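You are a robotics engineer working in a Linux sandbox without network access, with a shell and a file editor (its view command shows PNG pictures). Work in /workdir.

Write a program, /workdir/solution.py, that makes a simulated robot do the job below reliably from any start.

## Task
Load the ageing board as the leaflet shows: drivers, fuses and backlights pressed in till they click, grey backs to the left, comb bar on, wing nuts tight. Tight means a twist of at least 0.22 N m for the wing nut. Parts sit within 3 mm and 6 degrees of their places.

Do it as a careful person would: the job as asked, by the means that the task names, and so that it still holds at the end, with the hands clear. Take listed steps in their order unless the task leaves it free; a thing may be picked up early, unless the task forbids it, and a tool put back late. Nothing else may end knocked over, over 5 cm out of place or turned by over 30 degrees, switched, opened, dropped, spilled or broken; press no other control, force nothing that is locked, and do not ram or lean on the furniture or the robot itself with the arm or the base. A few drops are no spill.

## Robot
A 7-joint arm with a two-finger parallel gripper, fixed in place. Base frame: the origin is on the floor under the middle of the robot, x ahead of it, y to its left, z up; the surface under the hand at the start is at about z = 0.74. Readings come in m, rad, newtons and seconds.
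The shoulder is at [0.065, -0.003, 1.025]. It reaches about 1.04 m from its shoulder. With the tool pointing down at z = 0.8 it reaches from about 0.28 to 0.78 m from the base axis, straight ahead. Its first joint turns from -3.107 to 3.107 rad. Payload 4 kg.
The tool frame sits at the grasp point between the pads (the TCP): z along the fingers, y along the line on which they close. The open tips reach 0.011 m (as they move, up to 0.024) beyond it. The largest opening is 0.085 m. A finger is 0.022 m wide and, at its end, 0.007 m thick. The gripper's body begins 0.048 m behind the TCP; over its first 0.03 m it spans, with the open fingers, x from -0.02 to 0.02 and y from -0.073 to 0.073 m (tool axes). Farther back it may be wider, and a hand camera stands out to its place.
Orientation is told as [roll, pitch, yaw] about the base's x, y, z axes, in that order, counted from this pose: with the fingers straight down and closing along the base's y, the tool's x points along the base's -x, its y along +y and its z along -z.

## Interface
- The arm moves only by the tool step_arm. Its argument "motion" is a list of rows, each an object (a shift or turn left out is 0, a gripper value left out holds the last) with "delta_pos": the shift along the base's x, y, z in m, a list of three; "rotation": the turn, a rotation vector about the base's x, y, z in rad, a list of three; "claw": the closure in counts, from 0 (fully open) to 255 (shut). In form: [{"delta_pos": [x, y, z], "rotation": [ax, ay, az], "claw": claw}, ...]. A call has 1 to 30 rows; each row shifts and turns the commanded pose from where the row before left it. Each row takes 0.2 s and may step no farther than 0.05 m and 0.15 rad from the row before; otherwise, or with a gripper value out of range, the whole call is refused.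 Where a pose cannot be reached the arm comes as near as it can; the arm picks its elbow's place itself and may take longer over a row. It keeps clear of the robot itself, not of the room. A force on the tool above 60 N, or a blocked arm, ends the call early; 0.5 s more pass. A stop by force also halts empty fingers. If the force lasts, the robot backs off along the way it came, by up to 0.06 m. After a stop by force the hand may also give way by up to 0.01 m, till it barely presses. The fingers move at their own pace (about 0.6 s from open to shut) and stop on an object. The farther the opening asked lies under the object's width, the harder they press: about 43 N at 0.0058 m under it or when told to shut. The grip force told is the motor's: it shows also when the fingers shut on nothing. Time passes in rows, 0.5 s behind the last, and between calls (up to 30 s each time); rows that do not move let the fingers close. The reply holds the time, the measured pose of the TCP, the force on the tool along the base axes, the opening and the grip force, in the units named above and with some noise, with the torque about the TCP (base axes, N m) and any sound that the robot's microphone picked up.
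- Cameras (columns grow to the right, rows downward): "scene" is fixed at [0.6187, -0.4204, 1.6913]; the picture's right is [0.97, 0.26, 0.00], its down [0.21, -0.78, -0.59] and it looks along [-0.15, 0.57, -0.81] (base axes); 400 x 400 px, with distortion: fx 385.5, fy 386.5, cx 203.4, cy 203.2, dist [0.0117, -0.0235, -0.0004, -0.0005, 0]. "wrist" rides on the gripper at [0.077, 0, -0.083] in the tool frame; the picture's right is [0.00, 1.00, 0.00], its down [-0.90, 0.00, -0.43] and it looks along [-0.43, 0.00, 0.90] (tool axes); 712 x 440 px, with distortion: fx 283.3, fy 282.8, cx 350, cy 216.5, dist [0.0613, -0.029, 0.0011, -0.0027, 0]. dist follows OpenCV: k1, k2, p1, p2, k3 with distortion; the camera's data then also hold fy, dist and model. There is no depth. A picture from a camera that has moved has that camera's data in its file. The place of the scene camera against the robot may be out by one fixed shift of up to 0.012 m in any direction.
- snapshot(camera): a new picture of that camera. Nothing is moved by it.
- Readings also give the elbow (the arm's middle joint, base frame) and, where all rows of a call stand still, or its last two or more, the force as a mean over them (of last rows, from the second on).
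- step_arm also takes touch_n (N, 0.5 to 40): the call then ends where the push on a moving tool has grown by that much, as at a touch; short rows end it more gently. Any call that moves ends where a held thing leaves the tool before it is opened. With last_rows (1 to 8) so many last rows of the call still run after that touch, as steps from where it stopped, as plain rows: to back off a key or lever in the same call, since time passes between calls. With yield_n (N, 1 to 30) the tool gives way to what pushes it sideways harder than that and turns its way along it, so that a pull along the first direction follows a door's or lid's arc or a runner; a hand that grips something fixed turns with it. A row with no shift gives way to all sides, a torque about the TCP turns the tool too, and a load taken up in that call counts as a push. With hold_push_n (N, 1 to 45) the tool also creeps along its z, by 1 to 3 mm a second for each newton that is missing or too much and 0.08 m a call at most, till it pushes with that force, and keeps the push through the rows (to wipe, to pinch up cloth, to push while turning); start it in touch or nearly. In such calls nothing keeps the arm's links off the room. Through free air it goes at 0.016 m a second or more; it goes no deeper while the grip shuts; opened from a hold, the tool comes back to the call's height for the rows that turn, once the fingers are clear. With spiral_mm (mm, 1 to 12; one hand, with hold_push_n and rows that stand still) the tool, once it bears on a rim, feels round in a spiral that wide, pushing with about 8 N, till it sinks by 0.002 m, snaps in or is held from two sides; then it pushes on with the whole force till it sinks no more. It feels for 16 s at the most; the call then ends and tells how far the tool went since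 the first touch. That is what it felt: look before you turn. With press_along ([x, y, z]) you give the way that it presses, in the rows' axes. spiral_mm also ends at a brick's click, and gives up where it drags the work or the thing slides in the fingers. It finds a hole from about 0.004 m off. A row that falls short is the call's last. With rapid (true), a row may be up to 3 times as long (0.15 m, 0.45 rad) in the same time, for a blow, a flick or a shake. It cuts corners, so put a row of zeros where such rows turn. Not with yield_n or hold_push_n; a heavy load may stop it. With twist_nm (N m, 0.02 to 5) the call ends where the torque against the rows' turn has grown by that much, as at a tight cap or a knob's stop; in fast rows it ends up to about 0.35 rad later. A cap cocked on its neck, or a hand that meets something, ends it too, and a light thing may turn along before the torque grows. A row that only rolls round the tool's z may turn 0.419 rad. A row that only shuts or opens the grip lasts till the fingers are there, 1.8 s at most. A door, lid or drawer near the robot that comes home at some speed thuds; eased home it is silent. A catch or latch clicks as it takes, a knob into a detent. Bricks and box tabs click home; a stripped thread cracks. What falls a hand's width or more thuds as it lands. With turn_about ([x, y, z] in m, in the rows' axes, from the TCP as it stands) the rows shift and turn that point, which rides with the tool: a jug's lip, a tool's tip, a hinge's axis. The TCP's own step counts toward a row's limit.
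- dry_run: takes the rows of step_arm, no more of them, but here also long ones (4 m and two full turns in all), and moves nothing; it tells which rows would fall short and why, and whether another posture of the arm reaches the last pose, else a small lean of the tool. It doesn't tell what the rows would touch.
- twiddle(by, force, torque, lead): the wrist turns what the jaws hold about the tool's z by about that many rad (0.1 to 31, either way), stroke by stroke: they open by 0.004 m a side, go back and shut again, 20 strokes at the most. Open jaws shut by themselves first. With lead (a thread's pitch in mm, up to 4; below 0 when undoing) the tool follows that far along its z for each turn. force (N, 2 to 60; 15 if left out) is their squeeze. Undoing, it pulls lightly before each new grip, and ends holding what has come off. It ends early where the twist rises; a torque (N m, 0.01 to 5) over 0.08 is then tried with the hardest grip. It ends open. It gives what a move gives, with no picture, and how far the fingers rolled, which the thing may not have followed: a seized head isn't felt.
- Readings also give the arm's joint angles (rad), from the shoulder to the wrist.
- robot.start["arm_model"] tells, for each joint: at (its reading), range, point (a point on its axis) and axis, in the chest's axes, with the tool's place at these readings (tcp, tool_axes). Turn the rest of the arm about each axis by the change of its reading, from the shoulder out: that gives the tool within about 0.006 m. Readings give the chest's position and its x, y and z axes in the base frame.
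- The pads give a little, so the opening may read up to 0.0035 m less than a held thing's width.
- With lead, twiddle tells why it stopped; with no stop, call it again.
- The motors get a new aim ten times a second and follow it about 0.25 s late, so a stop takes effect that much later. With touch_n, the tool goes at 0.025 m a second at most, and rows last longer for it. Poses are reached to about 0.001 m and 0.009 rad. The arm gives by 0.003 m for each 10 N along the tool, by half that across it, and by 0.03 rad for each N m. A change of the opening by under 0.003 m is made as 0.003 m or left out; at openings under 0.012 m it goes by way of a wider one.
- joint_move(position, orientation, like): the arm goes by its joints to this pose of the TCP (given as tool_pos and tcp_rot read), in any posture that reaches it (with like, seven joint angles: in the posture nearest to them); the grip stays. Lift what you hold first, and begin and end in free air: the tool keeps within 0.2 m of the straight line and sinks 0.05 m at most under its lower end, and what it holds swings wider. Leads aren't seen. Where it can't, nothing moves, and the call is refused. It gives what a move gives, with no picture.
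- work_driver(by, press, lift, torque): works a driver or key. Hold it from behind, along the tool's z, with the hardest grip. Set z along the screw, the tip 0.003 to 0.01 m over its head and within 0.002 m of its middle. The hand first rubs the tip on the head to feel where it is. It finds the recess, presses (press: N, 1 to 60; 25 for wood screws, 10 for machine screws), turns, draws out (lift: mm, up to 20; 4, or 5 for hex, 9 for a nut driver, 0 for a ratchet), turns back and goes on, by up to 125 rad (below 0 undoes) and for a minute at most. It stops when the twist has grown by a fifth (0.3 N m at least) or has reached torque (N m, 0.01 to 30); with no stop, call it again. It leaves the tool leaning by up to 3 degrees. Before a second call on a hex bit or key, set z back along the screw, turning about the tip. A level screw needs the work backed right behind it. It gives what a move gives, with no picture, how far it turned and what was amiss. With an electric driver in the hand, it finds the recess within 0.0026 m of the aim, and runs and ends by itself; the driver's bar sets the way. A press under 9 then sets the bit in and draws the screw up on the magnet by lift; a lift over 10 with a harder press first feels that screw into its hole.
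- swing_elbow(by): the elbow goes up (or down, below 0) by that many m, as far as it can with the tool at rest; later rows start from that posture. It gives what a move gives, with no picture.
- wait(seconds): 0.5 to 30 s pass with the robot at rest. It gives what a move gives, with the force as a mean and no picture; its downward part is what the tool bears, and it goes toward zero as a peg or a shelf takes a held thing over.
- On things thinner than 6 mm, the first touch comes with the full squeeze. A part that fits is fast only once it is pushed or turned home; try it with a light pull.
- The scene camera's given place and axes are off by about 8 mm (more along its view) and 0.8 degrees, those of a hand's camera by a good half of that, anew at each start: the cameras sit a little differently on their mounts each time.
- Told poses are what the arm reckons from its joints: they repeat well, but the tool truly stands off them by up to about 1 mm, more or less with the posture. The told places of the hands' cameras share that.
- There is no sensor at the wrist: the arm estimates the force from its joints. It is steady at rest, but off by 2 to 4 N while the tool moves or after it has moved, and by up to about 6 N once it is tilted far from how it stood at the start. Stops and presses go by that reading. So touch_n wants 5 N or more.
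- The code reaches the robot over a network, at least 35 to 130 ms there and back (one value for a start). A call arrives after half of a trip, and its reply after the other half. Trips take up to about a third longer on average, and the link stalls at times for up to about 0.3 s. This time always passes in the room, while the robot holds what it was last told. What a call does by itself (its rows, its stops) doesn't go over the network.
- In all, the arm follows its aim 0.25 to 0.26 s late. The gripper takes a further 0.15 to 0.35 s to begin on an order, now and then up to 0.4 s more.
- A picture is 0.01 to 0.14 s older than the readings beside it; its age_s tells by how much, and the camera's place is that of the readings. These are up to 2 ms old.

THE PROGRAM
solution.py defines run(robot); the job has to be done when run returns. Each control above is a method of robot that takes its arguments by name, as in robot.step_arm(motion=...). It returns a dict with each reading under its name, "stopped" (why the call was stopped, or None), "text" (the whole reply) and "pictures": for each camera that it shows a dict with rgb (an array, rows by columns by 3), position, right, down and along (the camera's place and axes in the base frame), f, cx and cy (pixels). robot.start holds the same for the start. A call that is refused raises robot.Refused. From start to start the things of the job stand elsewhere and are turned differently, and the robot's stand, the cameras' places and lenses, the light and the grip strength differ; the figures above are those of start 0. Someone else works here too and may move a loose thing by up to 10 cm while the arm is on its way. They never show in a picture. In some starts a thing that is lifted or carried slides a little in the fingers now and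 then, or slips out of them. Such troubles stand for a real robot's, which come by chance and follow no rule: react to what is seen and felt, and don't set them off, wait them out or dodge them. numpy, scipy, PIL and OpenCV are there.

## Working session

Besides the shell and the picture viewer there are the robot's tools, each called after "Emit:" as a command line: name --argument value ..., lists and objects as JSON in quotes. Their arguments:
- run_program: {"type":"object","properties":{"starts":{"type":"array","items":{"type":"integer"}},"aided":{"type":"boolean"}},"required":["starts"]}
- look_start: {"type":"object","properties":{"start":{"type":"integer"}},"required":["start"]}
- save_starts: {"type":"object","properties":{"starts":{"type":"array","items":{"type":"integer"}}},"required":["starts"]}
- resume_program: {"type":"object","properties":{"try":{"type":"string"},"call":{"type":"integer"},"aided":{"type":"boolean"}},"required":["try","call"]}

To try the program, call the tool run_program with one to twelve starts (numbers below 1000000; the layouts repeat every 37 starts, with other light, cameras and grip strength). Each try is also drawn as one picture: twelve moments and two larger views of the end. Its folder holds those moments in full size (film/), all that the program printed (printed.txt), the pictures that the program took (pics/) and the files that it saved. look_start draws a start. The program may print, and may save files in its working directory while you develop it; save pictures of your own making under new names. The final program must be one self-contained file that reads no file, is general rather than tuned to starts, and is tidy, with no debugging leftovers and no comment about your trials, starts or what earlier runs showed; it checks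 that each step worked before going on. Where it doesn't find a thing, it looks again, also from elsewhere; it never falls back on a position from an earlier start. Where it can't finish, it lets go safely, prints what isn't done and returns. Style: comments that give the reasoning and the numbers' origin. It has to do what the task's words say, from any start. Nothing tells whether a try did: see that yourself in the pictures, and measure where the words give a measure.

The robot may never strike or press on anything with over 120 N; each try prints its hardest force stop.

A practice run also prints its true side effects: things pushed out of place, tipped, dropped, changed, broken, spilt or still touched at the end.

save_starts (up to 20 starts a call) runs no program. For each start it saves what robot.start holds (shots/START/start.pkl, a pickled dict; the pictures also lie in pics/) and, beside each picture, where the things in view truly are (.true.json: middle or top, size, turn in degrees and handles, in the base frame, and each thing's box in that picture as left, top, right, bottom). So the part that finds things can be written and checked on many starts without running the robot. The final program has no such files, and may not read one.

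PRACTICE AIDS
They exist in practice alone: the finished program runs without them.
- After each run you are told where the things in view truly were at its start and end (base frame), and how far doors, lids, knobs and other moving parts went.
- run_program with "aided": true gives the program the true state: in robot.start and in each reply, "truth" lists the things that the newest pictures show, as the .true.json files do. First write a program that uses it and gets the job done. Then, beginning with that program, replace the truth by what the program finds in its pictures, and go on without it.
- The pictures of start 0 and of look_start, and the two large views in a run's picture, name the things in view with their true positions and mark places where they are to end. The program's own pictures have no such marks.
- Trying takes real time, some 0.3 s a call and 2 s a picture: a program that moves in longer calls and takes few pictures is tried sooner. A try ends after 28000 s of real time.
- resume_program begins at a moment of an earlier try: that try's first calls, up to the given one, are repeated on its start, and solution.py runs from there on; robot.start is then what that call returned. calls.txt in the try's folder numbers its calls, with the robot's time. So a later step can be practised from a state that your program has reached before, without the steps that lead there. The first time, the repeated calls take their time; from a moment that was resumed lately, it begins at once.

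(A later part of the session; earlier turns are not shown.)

```bash
cd /workdir; cat mk.sh; cat exp/_j.py; cat exp/juggle.py
```

```text
#!/bin/sh
# mk.sh [extra files]: development build with logging
cd /workdir && cat src/*.py exp/dbg.py "$@" > solution.py && python -m pyflakes solution.py 2>/dev/null | head; python -m py_compile solution.py
JUG=[(NUT,10)]
# juggle harness: instead of inserting, drop the part somewhere, and fetch it again
JUG=globals().get('JUG',[(NUT,9),(FUSE,6),(CARD,6),(TUBE,2),(DRIVER,3)])
_rng=np.random.default_rng(int(time.time()*1000)%100000)
class _Dropped(Exception): pass
def _ins(self,slot,home):
    b,arm=self.bench,self.arm; part=self.part
    for _ in range(200):
        p=b.board(mm(_rng.uniform(-300,300),_rng.uniform(-150,110),0))
        if b.inland(p[None])[0]<0.1 or not 0.4<span(p)<0.8 or (b.height_under(p[None])[0]>b.table and _rng.random()<NEAR): continue
        R=hand_axes(heading(bearing(p)+_rng.uniform(-1.6,1.6)),_rng.uniform(-35,55)*DEG)
        tool=Pose(b.under(p)+UP*(_rng.uniform(0.06,0.11)+part.kind.radius),R)
        if self.mover.possible(tool,hand_boxes(0.06)+part.kind.boxes.at(self.held),b.obstacles(margin=0.015)): break
    self.carry(tool@self.held)
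    d=heading(_rng.uniform(0,6.3))*0.004
    arm.rows([{'delta_pos':d.tolist(),'claw':arm.claw(max(arm.width+8*MM,14*MM))}]+[{'delta_pos':d.tolist()}]*2+[arm.STILL]*2)
    note('  DROP j at %s'%((arm.pose@self.held).p*1e3).round())
    self.recover(part); raise _Dropped()
NEAR=0.85
Job.insert=_ins
def _work(self):
    self.eyes.survey(); slots=leaflet_steps(self.bench.zone_colours); self.undone=[s.name for s in slots]
    for part in self.bench.parts:
        if part.pose is None: self.eyes.find(part)
    for kind,count in JUG:
        slot=[s for s in slots if s.kind is kind][1]; fails=0
        spare=[p for p in self.bench.parts if (p.kind,p.colour)==(kind,slot.colour)]
        for p in spare[1:]: p.given_up=1
        for k in range(count):
            try: fails+=not self.load(slot)
            except _Dropped: pass
            if fails>1: break
        for p in spare:
            if p.pose is None: self.eyes.find(p)
    self.undone=[]
Job.work=_work
```

```bash
cd /workdir && cat src/10_geom.py src/30_arm.py
```

```text
import bisect
import contextlib
import functools
import itertools
from collections import namedtuple

import cv2
import numpy as np
from scipy.ndimage import maximum_filter1d
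from scipy.spatial import ConvexHull
from scipy.spatial.transform import Rotation

MM = 1e-3
DEG = np.pi / 180
EX, EY, UP = np.eye(3)


class Trouble(Exception):
    """A step did not come out as it should."""


# ---------------------------------------------------------------- geometry

def turn(vector):
    """The rotation matrix of a rotation vector."""
    return cv2.Rodrigues(np.asarray(vector, float))[0]


def turn_between(a, b):
    """The rotation vector (base axes) that takes orientation a to orientation b."""
    return Rotation.from_matrix(b @ a.T).as_rotvec()


def turn_onto(a, b):
    """The smallest rotation vector that takes direction a to direction b."""
    across = np.cross(a, b)
    return unit(across) * np.arctan2(np.linalg.norm(across), a @ b)


def unit(v):
    return np.asarray(v, float) / (np.linalg.norm(v) + 1e-12)


def level(v):
    """The horizontal unit vector under v."""
    return unit([v[0], v[1], 0.0])


def heading(angle):
    return np.array([np.cos(angle), np.sin(angle), 0.0])


def bearing(v):
    return float(np.arctan2(v[1], v[0]))


def span(v):
    """The horizontal length of v, or of each row of v."""
    return np.linalg.norm(np.asarray(v)[..., :2], axis=-1)


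def wrap(angle):
    return (angle + np.pi) % (2 * np.pi) - np.pi


def mm(*lengths):
    return np.array(lengths, float) * MM


class Pose:
    """A rigid frame: origin p and axes R (columns). pose(x) maps points out of the frame."""

    def __init__(self, p=(0, 0, 0), R=np.eye(3)):
        self.p, self.R = np.array(p, float), np.array(R, float)
        self.x, self.y, self.z = self.R.T

    def __call__(self, points):
        return np.asarray(points, float) @ self.R.T + self.p

    def __matmul__(self, other):
        return Pose(self(other.p), self.R @ other.R)

    def inv(self):
        return Pose(-self.R.T @ self.p, self.R.T)

    def shifted(self, d):
        return Pose(self.p + d, self.R)

    def raised(self, height):
        return self.shifted(UP * height)

    def nudged(self, x):
        """Shifted by x[:3] and turned by x[3:6] about its origin, both in the outer axes."""
        return Pose(self.p + x[:3], turn(x[3:6]) @ self.R)

    def turned(self, vector, about):
        R = turn(vector)
        return Pose(about + R @ (self.p - about), R @ self.R)

    @property
    def tilt(self):
        return np.arccos(np.clip(self.z[2], -1, 1))


def flat_pose(p, yaw=0.0):
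    return Pose(p, turn(UP * yaw))


def pose_with(R, local, point):
    """The pose with axes R whose own point `local` lies at `point`."""
    return Pose(point - R @ local, R)


def box(xs, ys, zs):
    """The corners of a box whose limits are given in mm."""
    return mm(*itertools.product(xs, ys, zs))


def centred(x, y, half_x, half_y, zs):
    return box((x - half_x, x + half_x), (y - half_y, y + half_y), zs)


def rod(x, y, zs, radius):
    """The corners of an upright 24-sided prism that stands for a cylinder (mm)."""
    return mm(*[(x + radius * np.cos(a), y + radius * np.sin(a), z) for z in zs for a in np.arange(24) * np.pi / 12])


class Boxes:
    """Oriented boxes, as arrays of their middles, axes and half sizes."""

    def __init__(self, p, R, half):
        self.p, self.R, self.half = p, R, half

    @staticmethod
    def around(*solids):
        """One box along the frame's axes round each list of corners."""
        low, high = (np.array([f(s, axis=0) for s in solids]).reshape(-1, 3) for f in (np.min, np.max))
        return Boxes((low + high) / 2, np.tile(np.eye(3), (len(solids), 1, 1)), (high - low) / 2)

    @staticmethod
    def join(sets):
        sets = [Boxes.around(), *sets]
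        return Boxes(*(np.concatenate([getattr(s, name) for s in sets]) for name in ("p", "R", "half")))

    def __add__(self, other):
        return Boxes.join([self, other])

    def __getitem__(self, index):
        return Boxes(self.p[index], self.R[index], self.half[index])

    def at(self, pose):
        return Boxes(pose(self.p), pose.R @ self.R, self.half)

    def grown(self, margin):
        return Boxes(self.p, self.R, np.maximum(self.half + margin, 0))

    def extent(self):
        """Half sizes along the outer axes."""
        return np.einsum("nij,nj->ni", np.abs(self.R), self.half)

    def corners(self):
        signs = np.array(list(itertools.product((-1, 1), repeat=3)))
        return self.p[:, None] + np.einsum("nij,nkj->nki", self.R, signs * self.half[:, None])

    def planes(self):
        """For each box six rows (normal, offset); inside, normal . point + offset < 0 for all."""
        normals = np.concatenate([self.R, -self.R], axis=2).transpose(0, 2, 1)
        offsets = -np.einsum("nki,ni->nk", normals, self.p) - np.tile(self.half, 2)
        return list(np.concatenate([normals, offsets[..., None]], axis=2))

    def distance(self, points):
        """From each point to the nearest box; 0 inside one."""
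        local = np.einsum("nij,mni->mnj", self.R, points[:, None] - self.p)
        return np.linalg.norm(np.maximum(np.abs(local) - self.half, 0), axis=2).min(1, initial=np.inf)

    def holds(self, points):
        return self.distance(points) == 0

    def near(self, point, radius):
        return self[(np.abs(self.p - point) < self.extent() + radius).all(1)]

    def meets(self, other):
        """Whether any two boxes of the two sets overlap (separating axis test)."""
        i, j = np.nonzero((np.abs(self.p[:, None] - other.p) < self.extent()[:, None] + other.extent()).all(2))
        A, B = self.R[i].transpose(0, 2, 1), other.R[j].transpose(0, 2, 1)
        axes = np.concatenate([A, B, np.cross(A[:, :, None], B[:, None]).reshape(-1, 9, 3)], axis=1)
        apart = np.abs(axes @ (self.p[i] - other.p[j])[..., None])
        room = np.abs(axes @ self.R[i]) @ self.half[i, :, None] + np.abs(axes @ other.R[j]) @ other.half[j, :, None]
        return bool((apart <= room + 1e-9).all(1).any())


# ---------------------------------------------------------------- the arm

TOOL_DOWN = np.diag([-1.0, 1.0, -1.0])      # the tool's axes at roll = pitch = yaw = 0
DOWN = [0.0, 0.0, -1.0]
FULL_OPEN = 0.0853
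WRIST = 0.31                                # from the TCP back to where the wrist bends (arm_model)
CAMERA = np.array([0.077, 0.0, -0.083])     # the hand camera's place in the tool frame


def tip_reach(width):
    """How far the finger tips stand beyond the TCP. The fingers swing on 57.5 mm links, which
    gives the stated 11 mm when open and 24 mm when shut."""
    return np.sqrt(0.0575 ** 2 - (width / 2 - 0.0056) ** 2) - 0.033


@functools.lru_cache(maxsize=256)
def hand_boxes(width):
    """The hand in the tool frame, as measured by lowering it onto a stud: for each finger the pad, two
    steps of its backing and its link; then the knuckles, the gripper's body, the wrist, the hand camera
    and the arm's own camera housing."""
    y, tip, body = width / 2 / MM, tip_reach(width) / MM, 63 + 10 * (width / FULL_OPEN) ** 2
    fingers = [box((-x, x), (s * (y + inner), s * (y + outer)), (tip - back, tip - front)) for s in (-1, 1)
               for x, inner, outer, front, back in ((11, 0, 7.5, 0, 39), (11, 3, 11.5, 6, 13), (13.5, 3, 15.5, 13, 39),
                                                    (16, 1, 33, 39, 59))]
    return Boxes.around(*fingers, centred(0, 0, 16, min(y + 42, body), (-50, tip - 59)),
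                        centred(0, 0, 20, body, (-78, -48)), centred(0, 0, 50, 50, (-360, -76)),
                        box((40, 105), (-28, 28), (-112, -57)), box((40, 86), (-45, 45), (-190, -135)))


# Of the hand's boxes: the fingers, all behind them, what the hand camera sees, and what may be lowest.
FINGERS, BEHIND, IN_VIEW, LOWEST = slice(8), slice(8, None), slice(10), [0, 4, 10, 11]


def hand_axes(side, lean=0.0):
    """Tool axes with the camera on the level side `side`; lean > 0 swings the fingers that way."""
    x = level(side)
    y = np.cross(-UP, x)
    return turn(y * lean) @ np.column_stack([x, y, -UP])


def rising(tool):
    """The steepest way up that slides along the pads' faces."""
    return unit(UP - tool.y[2] * tool.y)


def backed(tool, distance):
    return tool.shifted(distance * rising(tool))


def stance(pose):
    """The yaw and lean of hand_axes that come nearest to the pose, and the turn left over."""
    side = level(np.cross(pose.y, -UP))
    lean = np.arctan2(pose.z @ side, -pose.z[2])
    return bearing(side), lean, hand_axes(side, lean).T @ pose.R


def sweep(a, b, bulge, step=0.03, swing=0.12):
    """Poses on the way from a to b. The wrist goes round the base on an arc, which bulges outwards by
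    so much. The hand yaws the way round that keeps its camera from passing the robot's side, where
    the last joint ends."""
    ends = []
    for pose in (a, b):
        yaw, lean, rest = stance(pose)
        wrist = pose.p - WRIST * pose.z
        ends.append([span(wrist), bearing(wrist), pose.p[2], wrap(yaw - bearing(wrist)), lean,
                     *Rotation.from_matrix(rest).as_rotvec()])

    def poses(count):
        for k, (radius, out, z, yaw, lean, *rest) in enumerate(np.linspace(*ends, count + 1)):
            R, radius = hand_axes(heading(out + yaw), lean) @ turn(rest), radius + bulge * np.sin(np.pi * k / count)
            yield Pose([*(radius * heading(out) + WRIST * R[:, 2])[:2], z], R)

    trial = list(poses(10))
    pace = max(max(np.linalg.norm(q.p - p.p) / step, np.linalg.norm(turn_between(p.R, q.R)) / swing)
               for p, q in zip(trial, trial[1:]))
    return list(poses(int(10 * pace) + 1))


class Kinematics:
    """The arm's joint angles with the elbow at its highest, where the third joint is at 0."""

    def __init__(self, start):
        chest = Pose(start["chest position"], np.array(start["chest axes"]).T)
        first, shoulder, _, elbow, _, wrist, _ = chest(start["arm_model"]["point"])
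        self.shoulder = np.append(first[:2], shoulder[2])
        self.upper, self.lower = np.linalg.norm(elbow - shoulder), np.linalg.norm(wrist - elbow)

    def angles(self, p, R):
        """The seven angles for a tool pose, or for arrays of poses; NaN where the arm is too short."""
        x, y, z = np.moveaxis(p - WRIST * R[..., 2] - self.shoulder, -1, 0)
        bend = (x * x + y * y + z * z - self.upper ** 2 - self.lower ** 2) / (2 * self.upper * self.lower)
        q1, q4 = np.arctan2(y, x), np.arccos(np.where(np.abs(bend) < 1, bend, np.nan))
        q2 = np.arctan2(np.hypot(x, y), z) - np.arctan2(self.lower * np.sin(q4), self.upper + self.lower * np.cos(q4))
        # The last three joints are the Euler angles of the tool in a frame whose z is the forearm.
        forearm = Rotation.from_euler("ZY", np.nan_to_num(np.stack([q1, q2 + q4], -1))).as_matrix()
        M = forearm.swapaxes(-1, -2) @ R
        return np.stack([q1, q2, 0 * q1, q4, -np.arctan2(M[..., 1, 2], M[..., 0, 2]),
                         np.arccos(np.clip(M[..., 2, 2], -1, 1)), np.arctan2(M[..., 2, 1], M[..., 2, 0])], -1)

    def strain(self, p, R):
        """Grows as the joints near their ends, and is infinite at them. A nearly straight elbow cannot
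        follow small corrections, and a nearly straight wrist may flip over."""
        q = self.angles(p, R)[..., 3:]
        outside = np.abs(q - [1.475, 0, 1.1, 0]) - [0.775, 1.6, 0.6, 2.4]       # of the ranges that are easy
        strain = 0.05 * (q[..., 1] ** 2 + q[..., 3] ** 2) + np.maximum(outside, 0) @ [2, 2, 3, 2]
        return np.where((outside < [0.2, 0.5, 0.25, 0.5]).all(-1), strain, np.inf)

    def forearm(self, tool):
        """A box round the arm from the elbow to the wrist."""
        q = self.angles(tool.p, tool.R)
        frame = Pose(tool.p - WRIST * tool.z, turn(UP * q[0]) @ turn(EY * (q[1] + q[3])))
        return Boxes.around(box((-50, 50), (-50, 50), (-self.lower / MM, 0))).at(frame)


class Arm:
    """Moves by poses instead of rows, and keeps the last readings and the sounds heard.

    The arm follows its commanded pose with a dead band of 1 mm and 0.009 rad. Rows are counted
    from that commanded pose, so it is tracked here as `aim`; counting from the measured pose
    would add the dead band twice.
    """

    STILL = {"delta_pos": [0.0, 0.0, 0.0]}
    GIVE, SWAY = 0.46 * MM, 0.15 * MM       # the arm yields upwards and outwards by this for each newton of a push

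    def __init__(self, robot):
        self.robot, self.reply = robot, robot.start
        self.kinematics = Kinematics(robot.start)
        self.aim, self.sounds = self.pose, ""

    @property
    def pose(self):
        return Pose(self.reply["tool_pos"],
                    Rotation.from_euler("xyz", self.reply["tcp_rot"]).as_matrix() @ TOOL_DOWN)

    @property
    def width(self):
        return self.reply["width"]

    @property
    def force(self):
        return np.array(self.reply.get("mean force", self.reply["contact_force"]))

    @property
    def joints(self):
        return np.array(self.reply["joint angles"])

    def call(self, name, **arguments):
        try:
            self.reply = getattr(self.robot, name)(**arguments)
        except self.robot.Refused as refusal:
            raise Trouble(f"{name} was refused: {refusal}") from None
        self.sounds += str(self.reply.get("heard", ""))
        return self.reply["stopped"]

    def rows(self, rows, **options):
        """Runs rows in as many calls as they need. Returns why it stopped early, or None."""
        for k in range(0, len(rows), 30):
            for row in rows[k:k + 30]:
                self.aim = self.aim.nudged(row.get("delta_pos", [0.0] * 3) + row.get("rotation", [0.0] * 3))
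            stopped = self.call("step_arm", motion=rows[k:k + 30], **options)
            if "out of reach" in self.reply["text"]:
                self.aim = self.pose
                raise Trouble("the arm does not reach")
            if stopped:
                return stopped
        return None

    def path(self, poses, step=0.048, swing=0.148):
        """Rows from the commanded pose through the given poses in straight lines."""
        rows, last = [], self.aim
        for pose in poses:
            shift, rotation = pose.p - last.p, turn_between(last.R, pose.R)
            n = int(max(np.linalg.norm(shift) / step, np.linalg.norm(rotation) / swing)) + 1
            rows += [{"delta_pos": (shift / n).tolist(), "rotation": (rotation / n).tolist()}] * n
            last = pose
        return rows

    def move(self, *poses, step=0.048, opening=None):
        """A move through free air."""
        rows = self.path(poses, step) + [self.STILL] * 3       # the arm takes a second to settle
        if opening is not None:
            rows[0] = dict(rows[0], claw=self.claw(opening))
        stopped = self.rows(rows)
        off = np.concatenate([self.pose.p - self.aim.p, turn_between(self.aim.R, self.pose.R)])
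        if stopped:
            self.aim = self.pose
            raise Trouble(f"a move was stopped: {stopped}")
        # Beyond the dead band the commanded pose is not where it was thought to be.
        if np.linalg.norm(off[:3]) > 2.5 * MM or np.linalg.norm(off[3:]) > 0.025:
            self.aim = self.pose
        else:
            self.aim = self.aim.nudged(0.2 * off)

    def lower(self, z, touch, way=UP):
        """Goes down along the line `way` to the height z, or till it meets `touch` newtons. Returns by
        how much it stayed above z."""
        def level_with(height):
            return self.aim.shifted(way * (height - self.aim.p[2]) / way[2])

        if self.rows(self.path([level_with(z)], 4 * MM), touch_n=touch):
            self.aim = level_with(self.pose.p[2])
        return self.pose.p[2] - z

    def press(self, force, rows=(STILL,) * 5, **options):
        """Pushes straight down through the rows. Returns why it stopped early, or None.
        A spiral leaves the aim where the tool is."""
        stopped = self.rows(list(rows), hold_push_n=force, press_along=DOWN, **options)
        base = self.pose if options else self.aim
        self.aim = base.raised(self.pose.p[2] - self.GIVE * self.force[2] - base.p[2])
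        return stopped

    @staticmethod
    def roll_rows(angle, pace):
        n = int(abs(angle) / pace) + 1
        return [{"rotation": [0.0, 0.0, angle / n]}] * n

    def roll(self, angle, pace=0.14, **options):
        """Turns about the upright by `pace` rad a row. Returns why it stopped early, or None."""
        stopped = self.rows(self.roll_rows(angle, pace), **options)
        if stopped:
            self.aim = self.pose
        return stopped

    def push(self, force):
        """Brings the downward push to `force`. Unlike a press it does not follow a thing that gives way,
        and it makes up for the sway, which would jam a part in its socket."""
        shift = (self.force[2] - force) * (self.GIVE * UP + self.SWAY * level(self.aim.p))
        self.rows(self.path([self.aim.shifted(shift)], 4 * MM) + [self.STILL] * 3)

    def ease_off(self):
        """Takes the push away without pulling. Up to 4 N may be the reading's own error."""
        for _ in range(3):
            if self.force[2] > 4:
                self.push(2)

    def raise_elbow(self):
        """Rows let the elbow drift sideways, and in the end the wrist's joints run out of travel."""
        if abs(self.joints[2]) > 0.45 and self.joints[1] > 0.2:
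            self.call("swing_elbow", by=0.3)

    @property
    def twisted(self):
        """Whether the wrist has flipped over, which turns its first and last joints by half a turn."""
        return np.abs(self.joints - self.kinematics.angles(self.aim.p, self.aim.R))[4:].max() > 2

    def joint_move(self, pose, like):
        angles = Rotation.from_matrix(pose.R @ TOOL_DOWN).as_euler("xyz")
        self.call("joint_move", position=pose.p.tolist(), orientation=angles.tolist(), like=list(map(float, like)))
        self.aim = self.pose

    @staticmethod
    def claw(opening):
        return int(np.clip(round((FULL_OPEN - opening) * 3000), 0, 255))    # 3 counts to the mm

    def grip(self, opening):
        self.rows([{"claw": self.claw(opening)}, self.STILL])
```

```bash
cd /workdir && cat src/60_plan.py
```

```text
# ---------------------------------------------------------------- ways and grasps

HOVER = 0.035       # the hand takes its last picture this far over a grasp


class Mover:
    """Takes the hand, and what it holds, from pose to pose without touching anything."""

    def __init__(self, arm, bench):
        self.arm, self.bench = arm, bench

    def possible(self, pose, hand, obstacles, strain=0.6):
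        """Whether the arm reaches the pose without much strain, and it and `hand` are clear there."""
        kinematics = self.arm.kinematics
        return (kinematics.strain(pose.p, pose.R) < strain
                and not (hand.at(pose) + kinematics.forearm(pose)).meets(obstacles))

    def ways(self, start, goal, hand, floor, strain=2.5):
        """Sweeps from over the start to over the goal that go no higher than they must, nor lower than
        `floor` over the table. They keep 12 mm from all that is known, and from a layer of 22 mm on the
        table, where someone may have put something. Nothing overhangs, so higher is always clear too."""
        obstacles = (self.bench.obstacles(margin=0) + self.bench.layer(22)).grown(12 * MM)
        start, goal = (p.raised(max(0, self.bench.table + floor - p.p[2])) for p in (start, goal))
        for bulge in (0, -0.08, 0.08, -0.16, 0.16):
            poses = sweep(start, goal, bulge)
            lifts = [bisect.bisect(range(40), False, key=lambda cm: not hand.at(p.raised(cm / 100)).meets(obstacles))
                     if hand.at(p).meets(obstacles) else 0 for p in poses]
            # The arm lags by over a row and cuts corners, so it rises three poses early and sinks as late.
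            poses = [p.raised(cm / 100) for p, cm in zip(poses, maximum_filter1d(lifts, 7))]
            if not strain or all(self.possible(p, hand, obstacles, strain) for p in poses[::-2]):
                yield poses

    def best_way(self, start, goal, hand, load, **options):
        """The first way there is, or, with a part in the hand, the one on which a fall does least harm:
        the further it falls the further it bounces, in among the fixtures or over the table's edge."""
        def harm(way):
            points = np.array([pose(load.p[0]) for pose in way])
            fall, among = points[:, 2] - self.bench.table, self.bench.height_under(points) > self.bench.table
            return (fall + 0.1 * among + 10 * np.maximum(0.04 + 0.6 * fall - self.bench.inland(points), 0)).sum()

        for floor in (0, 0.15, 0.3):
            ways = self.ways(start, goal, hand, floor, **options)
            if way := min(ways, key=harm, default=None) if len(load.p) else next(ways, None):
                return way
        return None

    def unwind(self):
        """Goes by the joints into an easy posture, high over everything. With the hand leaning
        50 degrees out there the wrist is nearly straight, so it can flip back without a wide swing."""
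        arm, out = self.arm, level(self.arm.aim.p)
        with contextlib.suppress(Trouble):      # a twisted arm may not get all the way
            arm.move(arm.aim.raised(max(0, self.bench.table + 0.35 - arm.aim.p[2])))
        pose = Pose(0.7 * out + UP * (self.bench.table + 0.42), hand_axes(out, 50 * DEG))
        arm.joint_move(pose, arm.joints)
        arm.joint_move(pose, arm.kinematics.angles(pose.p, pose.R))

    def go(self, goal, opening=None, load=Boxes.around()):
        arm = self.arm
        arm.raise_elbow()
        if arm.twisted:
            self.unwind()
        hand = hand_boxes(arm.width) + hand_boxes(opening or arm.width) + load
        # If there is no direct way, the hand goes by way of an easy pose half way round. On the way
        # there the strain only gets less.
        out = level(level(arm.aim.p) + level(goal.p))
        easy = Pose(0.5 * out + UP * (self.bench.table + 0.12), hand_axes(out))
        ways = [self.best_way(arm.aim, goal, hand, load)]
        if ways[0] is None:
            ways = [self.best_way(arm.aim, easy, hand, load, strain=None), self.best_way(easy, goal, hand, load)]
        if None in ways:
            raise Trouble("there is no clear way for the hand")
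        for way in ways:
            if way[0].p[2] > arm.aim.p[2] + MM:
                arm.move(way[0])
            for leg in np.array_split(np.arange(1, len(way)), (len(way) + 10) // 12):
                arm.move(*(way[k] for k in leg), opening=opening)
                arm.raise_elbow()
        if arm.aim.p[2] > goal.p[2] + 2 * MM:
            arm.move(goal, step=0.03)

    def rise(self):
        """Draws the fingers up from where they are, by more than the deepest holder's 25 mm."""
        self.arm.move(backed(self.arm.aim, HOVER), step=0.013)

    def tip_poses(self, place, part=None):
        """The poses, the easiest first, with the shut finger tips on a place (a pose) of the part."""
        obstacles = self.bench.obstacles(but=part)
        for lean, yaws in ((0, (0, 90, 180, 270)), *((lean, range(15, 360, 30)) for lean in (0, 25, -25, 45))):
            tips = place.p + UP * 11 * MM * abs(np.sin(lean * DEG))     # a leaning tip touches with its corner
            tools = [pose_with(hand_axes(heading(bearing(place.y) + yaw * DEG), lean * DEG), UP * tip_reach(0), tips)
                     for yaw in yaws]
            for tool in sorted(tools, key=lambda t: self.arm.kinematics.strain(t.p, t.R)):
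                if self.possible(tool.raised(2 * MM), hand_boxes(MM), obstacles):
                    yield tool

    def lower_tips(self, tool, scope):
        """Lowers the shut finger tips from `scope` above the pose to `scope` below it. Returns how far
        above it they met something."""
        self.go(tool.raised(scope + 0.01), MM)
        return self.arm.lower(tool.p[2] - scope, 7) - scope

    def touch(self, place, scope, part=None):
        for tool in self.tip_poses(place, part):
            return self.lower_tips(tool, scope)
        raise Trouble("there is no room for the finger tips")


# hand: the tool's pose in the part's frame. axis: the part's direction that closing turns square to
# the pads. opening: of the fingers before and after the grip. depth: how far inside its rim the
# worse pad bears on the part.
Grasp = namedtuple("Grasp", "cost hand axis width opening depth")
LEANS = np.arange(-40, 66, 5) * DEG     # with more the camera (below 0) or the wrist would touch the table
SHIFTS = [(aside, up) for aside in (0, -4, 4, -8, 8, -12, 12) for up in (0, 2.5, 5)] + [(0, 8), (-6, 8), (6, 8)]


def closing_lines(kind, pose, axis):
    """The lines to close along for a grip, each with the part's direction that ends up on it, and
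    how far the part is askew then. A slight tilt is ignored. A part with thin edges that has
    rolled over onto one of them is also taken with level fingers, and friction holds it askew."""
    for own in np.unique(np.round([s * twin.R @ axis for twin in kind.twins for s in (1, -1)], 6) + 0.0, axis=0):
        y = pose.R @ own
        if abs(y[2]) < np.sin(50 * DEG):
            yield y if abs(y[2]) > 0.08 else level(y), own, 0
        if axis is EX and kind in (NUT, CARD) and 0.08 < abs(y[2]) < 0.5:
            yield level(y), level(y) @ pose.R, y[2]


def pad_depth(kind, faces, hand, width):
    """How far inside its rim the worse pad bears on its face of the part. It is 0 if that is
    under 1.5 mm, where a pad rides over the edge, or if more of the hand touches the part."""
    seen, boxes = hand.inv(), hand_boxes(width)
    depth = min(np.minimum(11 * MM - np.abs(x), tip_reach(width) - z).max(initial=0)
                for x, _, z in (seen(face).T for face in faces))
    part = kind.boxes.at(seen)
    bad = depth < 1.5 * MM or boxes[FINGERS].grown(-0.7 * MM * EY).meets(part) or boxes[BEHIND].meets(part.grown(2 * MM))
    return 0 if bad else depth


def grasps_of(kind, pose, floor, grips, shifts):
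    """The grasps of a part that lies in this pose on a top at the height `floor`: each grip at
    each lean, and shifted aside and upwards by each pair of `shifts` (mm)."""
    for rank, (axis, thickness, point, bite) in enumerate(grips):
        centre = pose(point)
        bite = min(bite, centre[2] - floor - 0.6 * MM)
        for y, square, skew in closing_lines(kind, pose, axis):
            width = np.ptp(kind.corners @ square) if skew else thickness
            faces = [kind.shell[np.abs((kind.shell - point) @ square - side * width) < 0.7 * MM] for side in (0.5, -0.5)]
            for lean in LEANS:
                R = hand_axes(np.cross(y, -UP), lean)
                R = turn(turn_onto(R[:, 1], y)) @ R
                # A leaning pad (22 mm wide) holds with its lower corner, which goes `bite` deep.
                sin = abs(np.sin(lean))
                x = max(0, 11 * MM - bite * sin) * min(1, 2 * sin)
                reach = (bite - (11 * MM - x) * sin) / np.cos(lean)
                tool = pose_with(R, [-np.sign(lean) * x, 0, tip_reach(width) - reach], centre)
                ways = np.array([level(np.cross(y, UP)), rising(tool)]) * MM
                for aside, up in shifts:
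                    hand = pose.inv() @ tool.shifted([aside, up] @ ways)
                    depth = pad_depth(kind, faces, hand, width)
                    if depth:
                        cost = 0.8 * min(rank, 2) + 4 * skew ** 2 + (3.5 * MM / depth) ** 2 + 0.08 * (abs(aside) + up)
                        yield Grasp(cost, hand, square, width, max(width + 5.5 * MM, 14 * MM), depth)


@functools.cache
def resting_grasps(kind, way):
    return list(grasps_of(kind, kind.resting(kind.lies[way], np.zeros(3)), 0, kind.grips, SHIFTS[:15]))


class Planner:
    """Finds how to take a part and where to put it, so that it gets to its slot in the end.

    The fingers close along a level line, and the hand leans about that line. A part that lies
    on its side is taken with a lean one way and stood up with a lean the other way. If that
    cannot be done in one go, the part is first put on a free spot or in an empty holder.
    """

    REGRASP = 1.5       # the cost of one more grasp; a hand that leans by 70 degrees costs as much
    DETOUR = 2          # the cost of carrying the part a metre further

    def __init__(self, mover, part, home):
        self.mover, self.bench, self.part, self.kind, self.home = mover, mover.bench, part, part.kind, home
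        self.obstacles = self.bench.obstacles(but=part)

    def spots(self):
        return self.bench.free_spots(self.part, self.home.p)

    def works(self, grasp, pose):
        """Whether the hand can be in this grasp of the part at this pose, and can rise from there."""
        tool, hand = pose @ grasp.hand, hand_boxes(grasp.opening) + hand_boxes(grasp.width)
        return (self.mover.possible(tool, hand, self.obstacles)
                and not hand.at(backed(tool, 0.015)).meets(self.obstacles)
                and self.mover.possible(backed(tool, 0.035).raised(0.065), hand, self.obstacles, 1.5))

    def efforts(self, grasps, poses):
        """For each pose of the part and each grasp a quick figure that is least with the fingers down
        and the arm at ease; infinite if it is out of the question."""
        axes, points = np.array([g.hand.R for g in grasps]), np.array([g.hand.p for g in grasps])
        corners = np.array([g.hand(hand_boxes(g.opening)[LOWEST].corners().reshape(-1, 3)) for g in grasps])
        efforts = np.full((len(poses), len(grasps)), np.inf)
        for row, pose in zip(efforts, poses):
            x, y, z = (pose.R[2] @ axes).T
            lean = np.arctan2(x, -z)
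            k = np.flatnonzero((np.abs(y) < 0.77) & (np.abs(lean - LEANS.mean()) < 58 * DEG))
            k = k[(corners[k] @ pose.R[2]).min(1) + pose.p[2] > self.bench.table]
            if len(k):
                strain = self.mover.arm.kinematics.strain(pose(points[k]), pose.R @ axes[k])
                row[k] = np.where(strain < 0.6, lean[k] ** 2 + 8 * y[k] ** 2 + 2 * strain, np.inf)
        return efforts

    def stages(self):
        """Where the part can be put in between: the pose it then rests in, the number of that way
        of lying, and the poses to let it go in, each with a cost."""
        kind = self.kind
        for spot, (way, rest) in itertools.product(self.spots, enumerate(kind.rests)):
            upright = rest[2, 2] > 0.99
            if kind is NUT and abs(rest[2, 2]) < 0.1:       # on its side it would roll
                continue
            # A nut tips over only at 44 degrees, so it falls onto its foot from 28.
            tilts = {0: 0} if kind is not NUT else {0: 0, 15: 0.2, 28: 0.6} if upright else {0: 1}
            tilts.update({-tilt: cost for tilt, cost in tilts.items()})
            for yaw in range(0, 360 // len(kind.twins) if upright else 360, 30):
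                R = turn(UP * (bearing(spot) + yaw * DEG)) @ rest
                # Where the finger tips stand out under the part, it may fall the last 3 mm.
                yield kind.resting(R, spot), way, [(kind.resting(R @ turn(EX * tilt * DEG), spot + 3 * MM * UP), cost)
                                                   for tilt, cost in tilts.items()]
        for pose in self.bench.empty_holders(self.part):
            yield pose, len(kind.lies) - 1, [(pose, 0.5)]

    def search(self, own, stages):
        """The cheapest way home by the stages: its cost, its first grasp and the pose that this leads to.
        The costs are the quick figures; only the grasps of the way that looks best are tested in full."""
        kind, home = self.kind, len(stages) + 1
        sets = [own] + [resting_grasps(kind, way) for way in range(len(kind.lies) * bool(stages))]
        grasps, owner = sum(sets, []), np.repeat(np.arange(len(sets)), [len(s) for s in sets])
        starts = [self.part.pose] + [rest for rest, _, _ in stages]
        take = self.efforts(grasps, starts) + [g.cost for g in grasps]
        take[owner != np.array([[0]] + [[way + 1] for _, way, _ in stages])] = np.inf
        # Each end is a pose to take the part to, the number of the start that follows, and a cost.
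        ends = [(self.home @ twin, home, 0) for twin in kind.twins]
        ends += [(pose @ twin, k + 1, cost + self.REGRASP) for k, (_, _, releases) in enumerate(stages)
                 for pose, cost in releases for twin in kind.twins]
        # As a last resort a part that is propped up goes to a free spot as it is, and lies down there.
        if stages and not self.bench.laid_flat(kind, starts[0]) and not self.part.seated:
            ends += [(kind.resting(turn(UP * yaw * DEG) @ starts[0].R, spot).raised(4 * MM), home, 15)
                     for spot in self.spots for yaw in range(0, 360, 60)]
        poses, following, costs = zip(*ends)
        detours = [span(pose.p - starts[0].p) + span(pose.p - self.home.p) - span(starts[0].p - self.home.p)
                   for pose in poses]
        leave = self.efforts(grasps, poses) + (costs + self.DETOUR * np.array(detours))[:, None]
        # A part that is held less than 5 mm deep turns between the pads when it is pressed in.
        leave[:len(kind.twins)] += [np.inf if -g.hand.z[2] < np.cos(kind.slant) else 6 * (kind.clicks and g.depth < 5 * MM)
                                    for g in grasps]
        works = functools.cache(lambda g, pose: self.works(grasps[g], pose))
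        while True:
            value = np.append(np.full(home, np.inf), 0)
            for _ in range(4 if stages else 1):
                onward = leave + value[list(following), None]
                value[:home] = (take + onward.min(0)).min(1)
            if value[0] == np.inf:
                return np.inf, None, None
            start, steps = 0, []
            while start != home and len(steps) < 4:
                best = (take[start] + onward.min(0)).argmin()
                end = onward[:, best].argmin()
                # Each grasp between these two poses that is found wanting is struck out.
                for g in np.argsort(take[start] + leave[end]):
                    if np.isinf(take[start, g] + leave[end, g]):
                        break
                    if not works(g, starts[start]):
                        take[start, g] = np.inf
                    elif not works(g, poses[end]):
                        leave[end, g] = np.inf
                    else:
                        break
                steps.append(np.isfinite(take[start, best] + leave[end, best]) and (grasps[best], poses[end]))
                start = following[end]
            if all(steps):
                return value[0], *steps[0]

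    def plan(self, chance):
        """The next grasp and the pose to take the part to, or None. The search widens till it finds
        a cheap way. `chance` (0 or more) shuffles the grasps' order by that much, so that a grasp
        that has failed is not tried for ever."""
        kind, pose, floor = self.kind, self.part.pose, self.bench.under(self.part.middle)[2]
        for grips, shifts, staged, cheap in ((kind.grips, SHIFTS[:2], False, 2.5), (kind.grips, SHIFTS, True, 9),
                                             (kind.grips + kind.spare_grips, SHIFTS, True, np.inf)):
            own = [grasp._replace(cost=grasp.cost + chance * np.random.random())
                   for grasp in grasps_of(kind, pose, floor, grips, shifts) if self.works(grasp, pose)]
            cost, grasp, end = self.search(own, list(self.stages()) if staged else []) if own else (np.inf,) * 3
            if cost < cheap:
                wide = grasp._replace(opening=max(grasp.opening, grasp.width + 10 * MM))
                return wide if self.works(wide, pose) and self.works(wide, end) else grasp, end
        return None

    # Where a part cannot be gripped, it is pushed with the shut finger tips. Such a push is given as the
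    # tool's pose at its start and a shift.

    def topple(self):
        """A nut on its side rolls till one wing touches the table, too low for a pad. A stroke down
        on the other wing, beyond the hub, tips it onto both."""
        pose = self.part.pose
        if (self.kind is NUT and abs(pose.z[2]) < 0.35 and 0.1 < abs(pose.x[2]) < 0.6
                and self.part.pushes_near(self.part.middle) < 1.2):
            wing = pose(mm(18 * np.sign(pose.x[2]), 0, 24))
            shift = 4 * MM * level(pose.z) + UP * (pose(NUT.corners)[:, 2].min() + MM - wing[2])
            for tool in self.mover.tip_poses(flat_pose(wing, bearing(pose.z)).shifted(shift + 7 * MM * UP), self.part):
                return tool.shifted(-shift), shift
        return None

    def openness(self, point):
        """The share of a set of hand poses round the part's width at the point that are clear."""
        width = min(2 * self.kind.radius, 0.04) + 6 * MM
        hand, near = hand_boxes(width), self.obstacles.near(point, 0.25)
        tools = [pose_with(hand_axes(heading(yaw * DEG), lean * DEG), UP * tip_reach(width), point + height * MM * UP)
                 for yaw in range(0, 360, 45) for lean, height in ((0, 1.5), (45, 10))]
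        return np.mean([self.mover.possible(tool, hand, near) for tool in tools])

    def escapes(self):
        """Level shifts, the best first, that take the part to where the hand has more room, or at least
        towards the open table; but not back to where it has been pushed from."""
        kind, bench, middle = self.kind, self.bench, self.part.middle
        solid = (bench.known(self.part) + bench.tops()).near(middle, kind.radius + 0.15).grown(-1.5 * MM)
        points, shifts = self.part.pose(kind.shell[::12]), {}
        for way in map(heading, np.arange(0, 360, 15) * DEG):
            # It slides till more of it runs into something; a little further, that may turn it aside.
            free = next((d for d in np.arange(0, 0.12, 3 * MM)
                         if solid.holds(points + d * way).sum() > solid.holds(points).sum() + 2), 0.12)
            for distance in {min(free + 0.01, limit) for limit in (0.02, 0.04, 0.07, 0.12)}:
                end = bench.under(middle + min(distance, free) * way)
                if free > 4 * MM and bench.inland(points + distance * way).min() > min(bench.inland(points).min(), 0.05):
                    shifts[self.openness(end) - 3 * min((span(end - spot) for spot in self.spots), default=0)
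                           - 0.3 * self.part.pushes_near(end) + 0.05 * np.random.random()] = distance * way
        return [shifts[worth] for worth in sorted(shifts, reverse=True)]

    def shove(self):
        """A level push that takes the part clear, or None. One through its middle turns it least."""
        kind, pose, hand = self.kind, self.part.pose, hand_boxes(MM)
        if self.part.seated or kind is TUBE and pose.tilt < 15 * DEG:
            return None
        body, zs, escapes = kind.boxes.at(pose).grown(2 * MM), pose(kind.corners)[:, 2], self.escapes()
        heights = [z for z in zs.min() + mm(1, 5, 12, 26) if z < zs.max() - 1.5 * MM]
        tries = sorted(itertools.product(range(len(escapes)), (0, 0.4, -0.4)), key=lambda t: t[0] + 15 * abs(t[1]))
        for (k, aside), lean, z, yaw in itertools.product(tries, (0, 10, 25, -25, 45), heights, (0, 90, 180, 270)):
            shift, way = escapes[k], unit(escapes[k])
            tips = np.append(self.part.middle[:2], z + 11 * MM * abs(np.sin(lean * DEG)))
            tool = pose_with(hand_axes(heading(bearing(way) + yaw * DEG), lean * DEG), UP * tip_reach(0),
                             tips + aside * kind.radius * np.cross(UP, way))
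            back = bisect.bisect(range(250), False, key=lambda n: not hand.at(tool.shifted(-n * MM * way)).meets(body))
            tool = tool.shifted(-back * MM * way)
            if back and all(self.mover.possible(tool.shifted(some).raised(2 * MM), hand, self.obstacles)
                            for some in np.linspace(0, shift, 10)):
                return tool, shift
        return None
```

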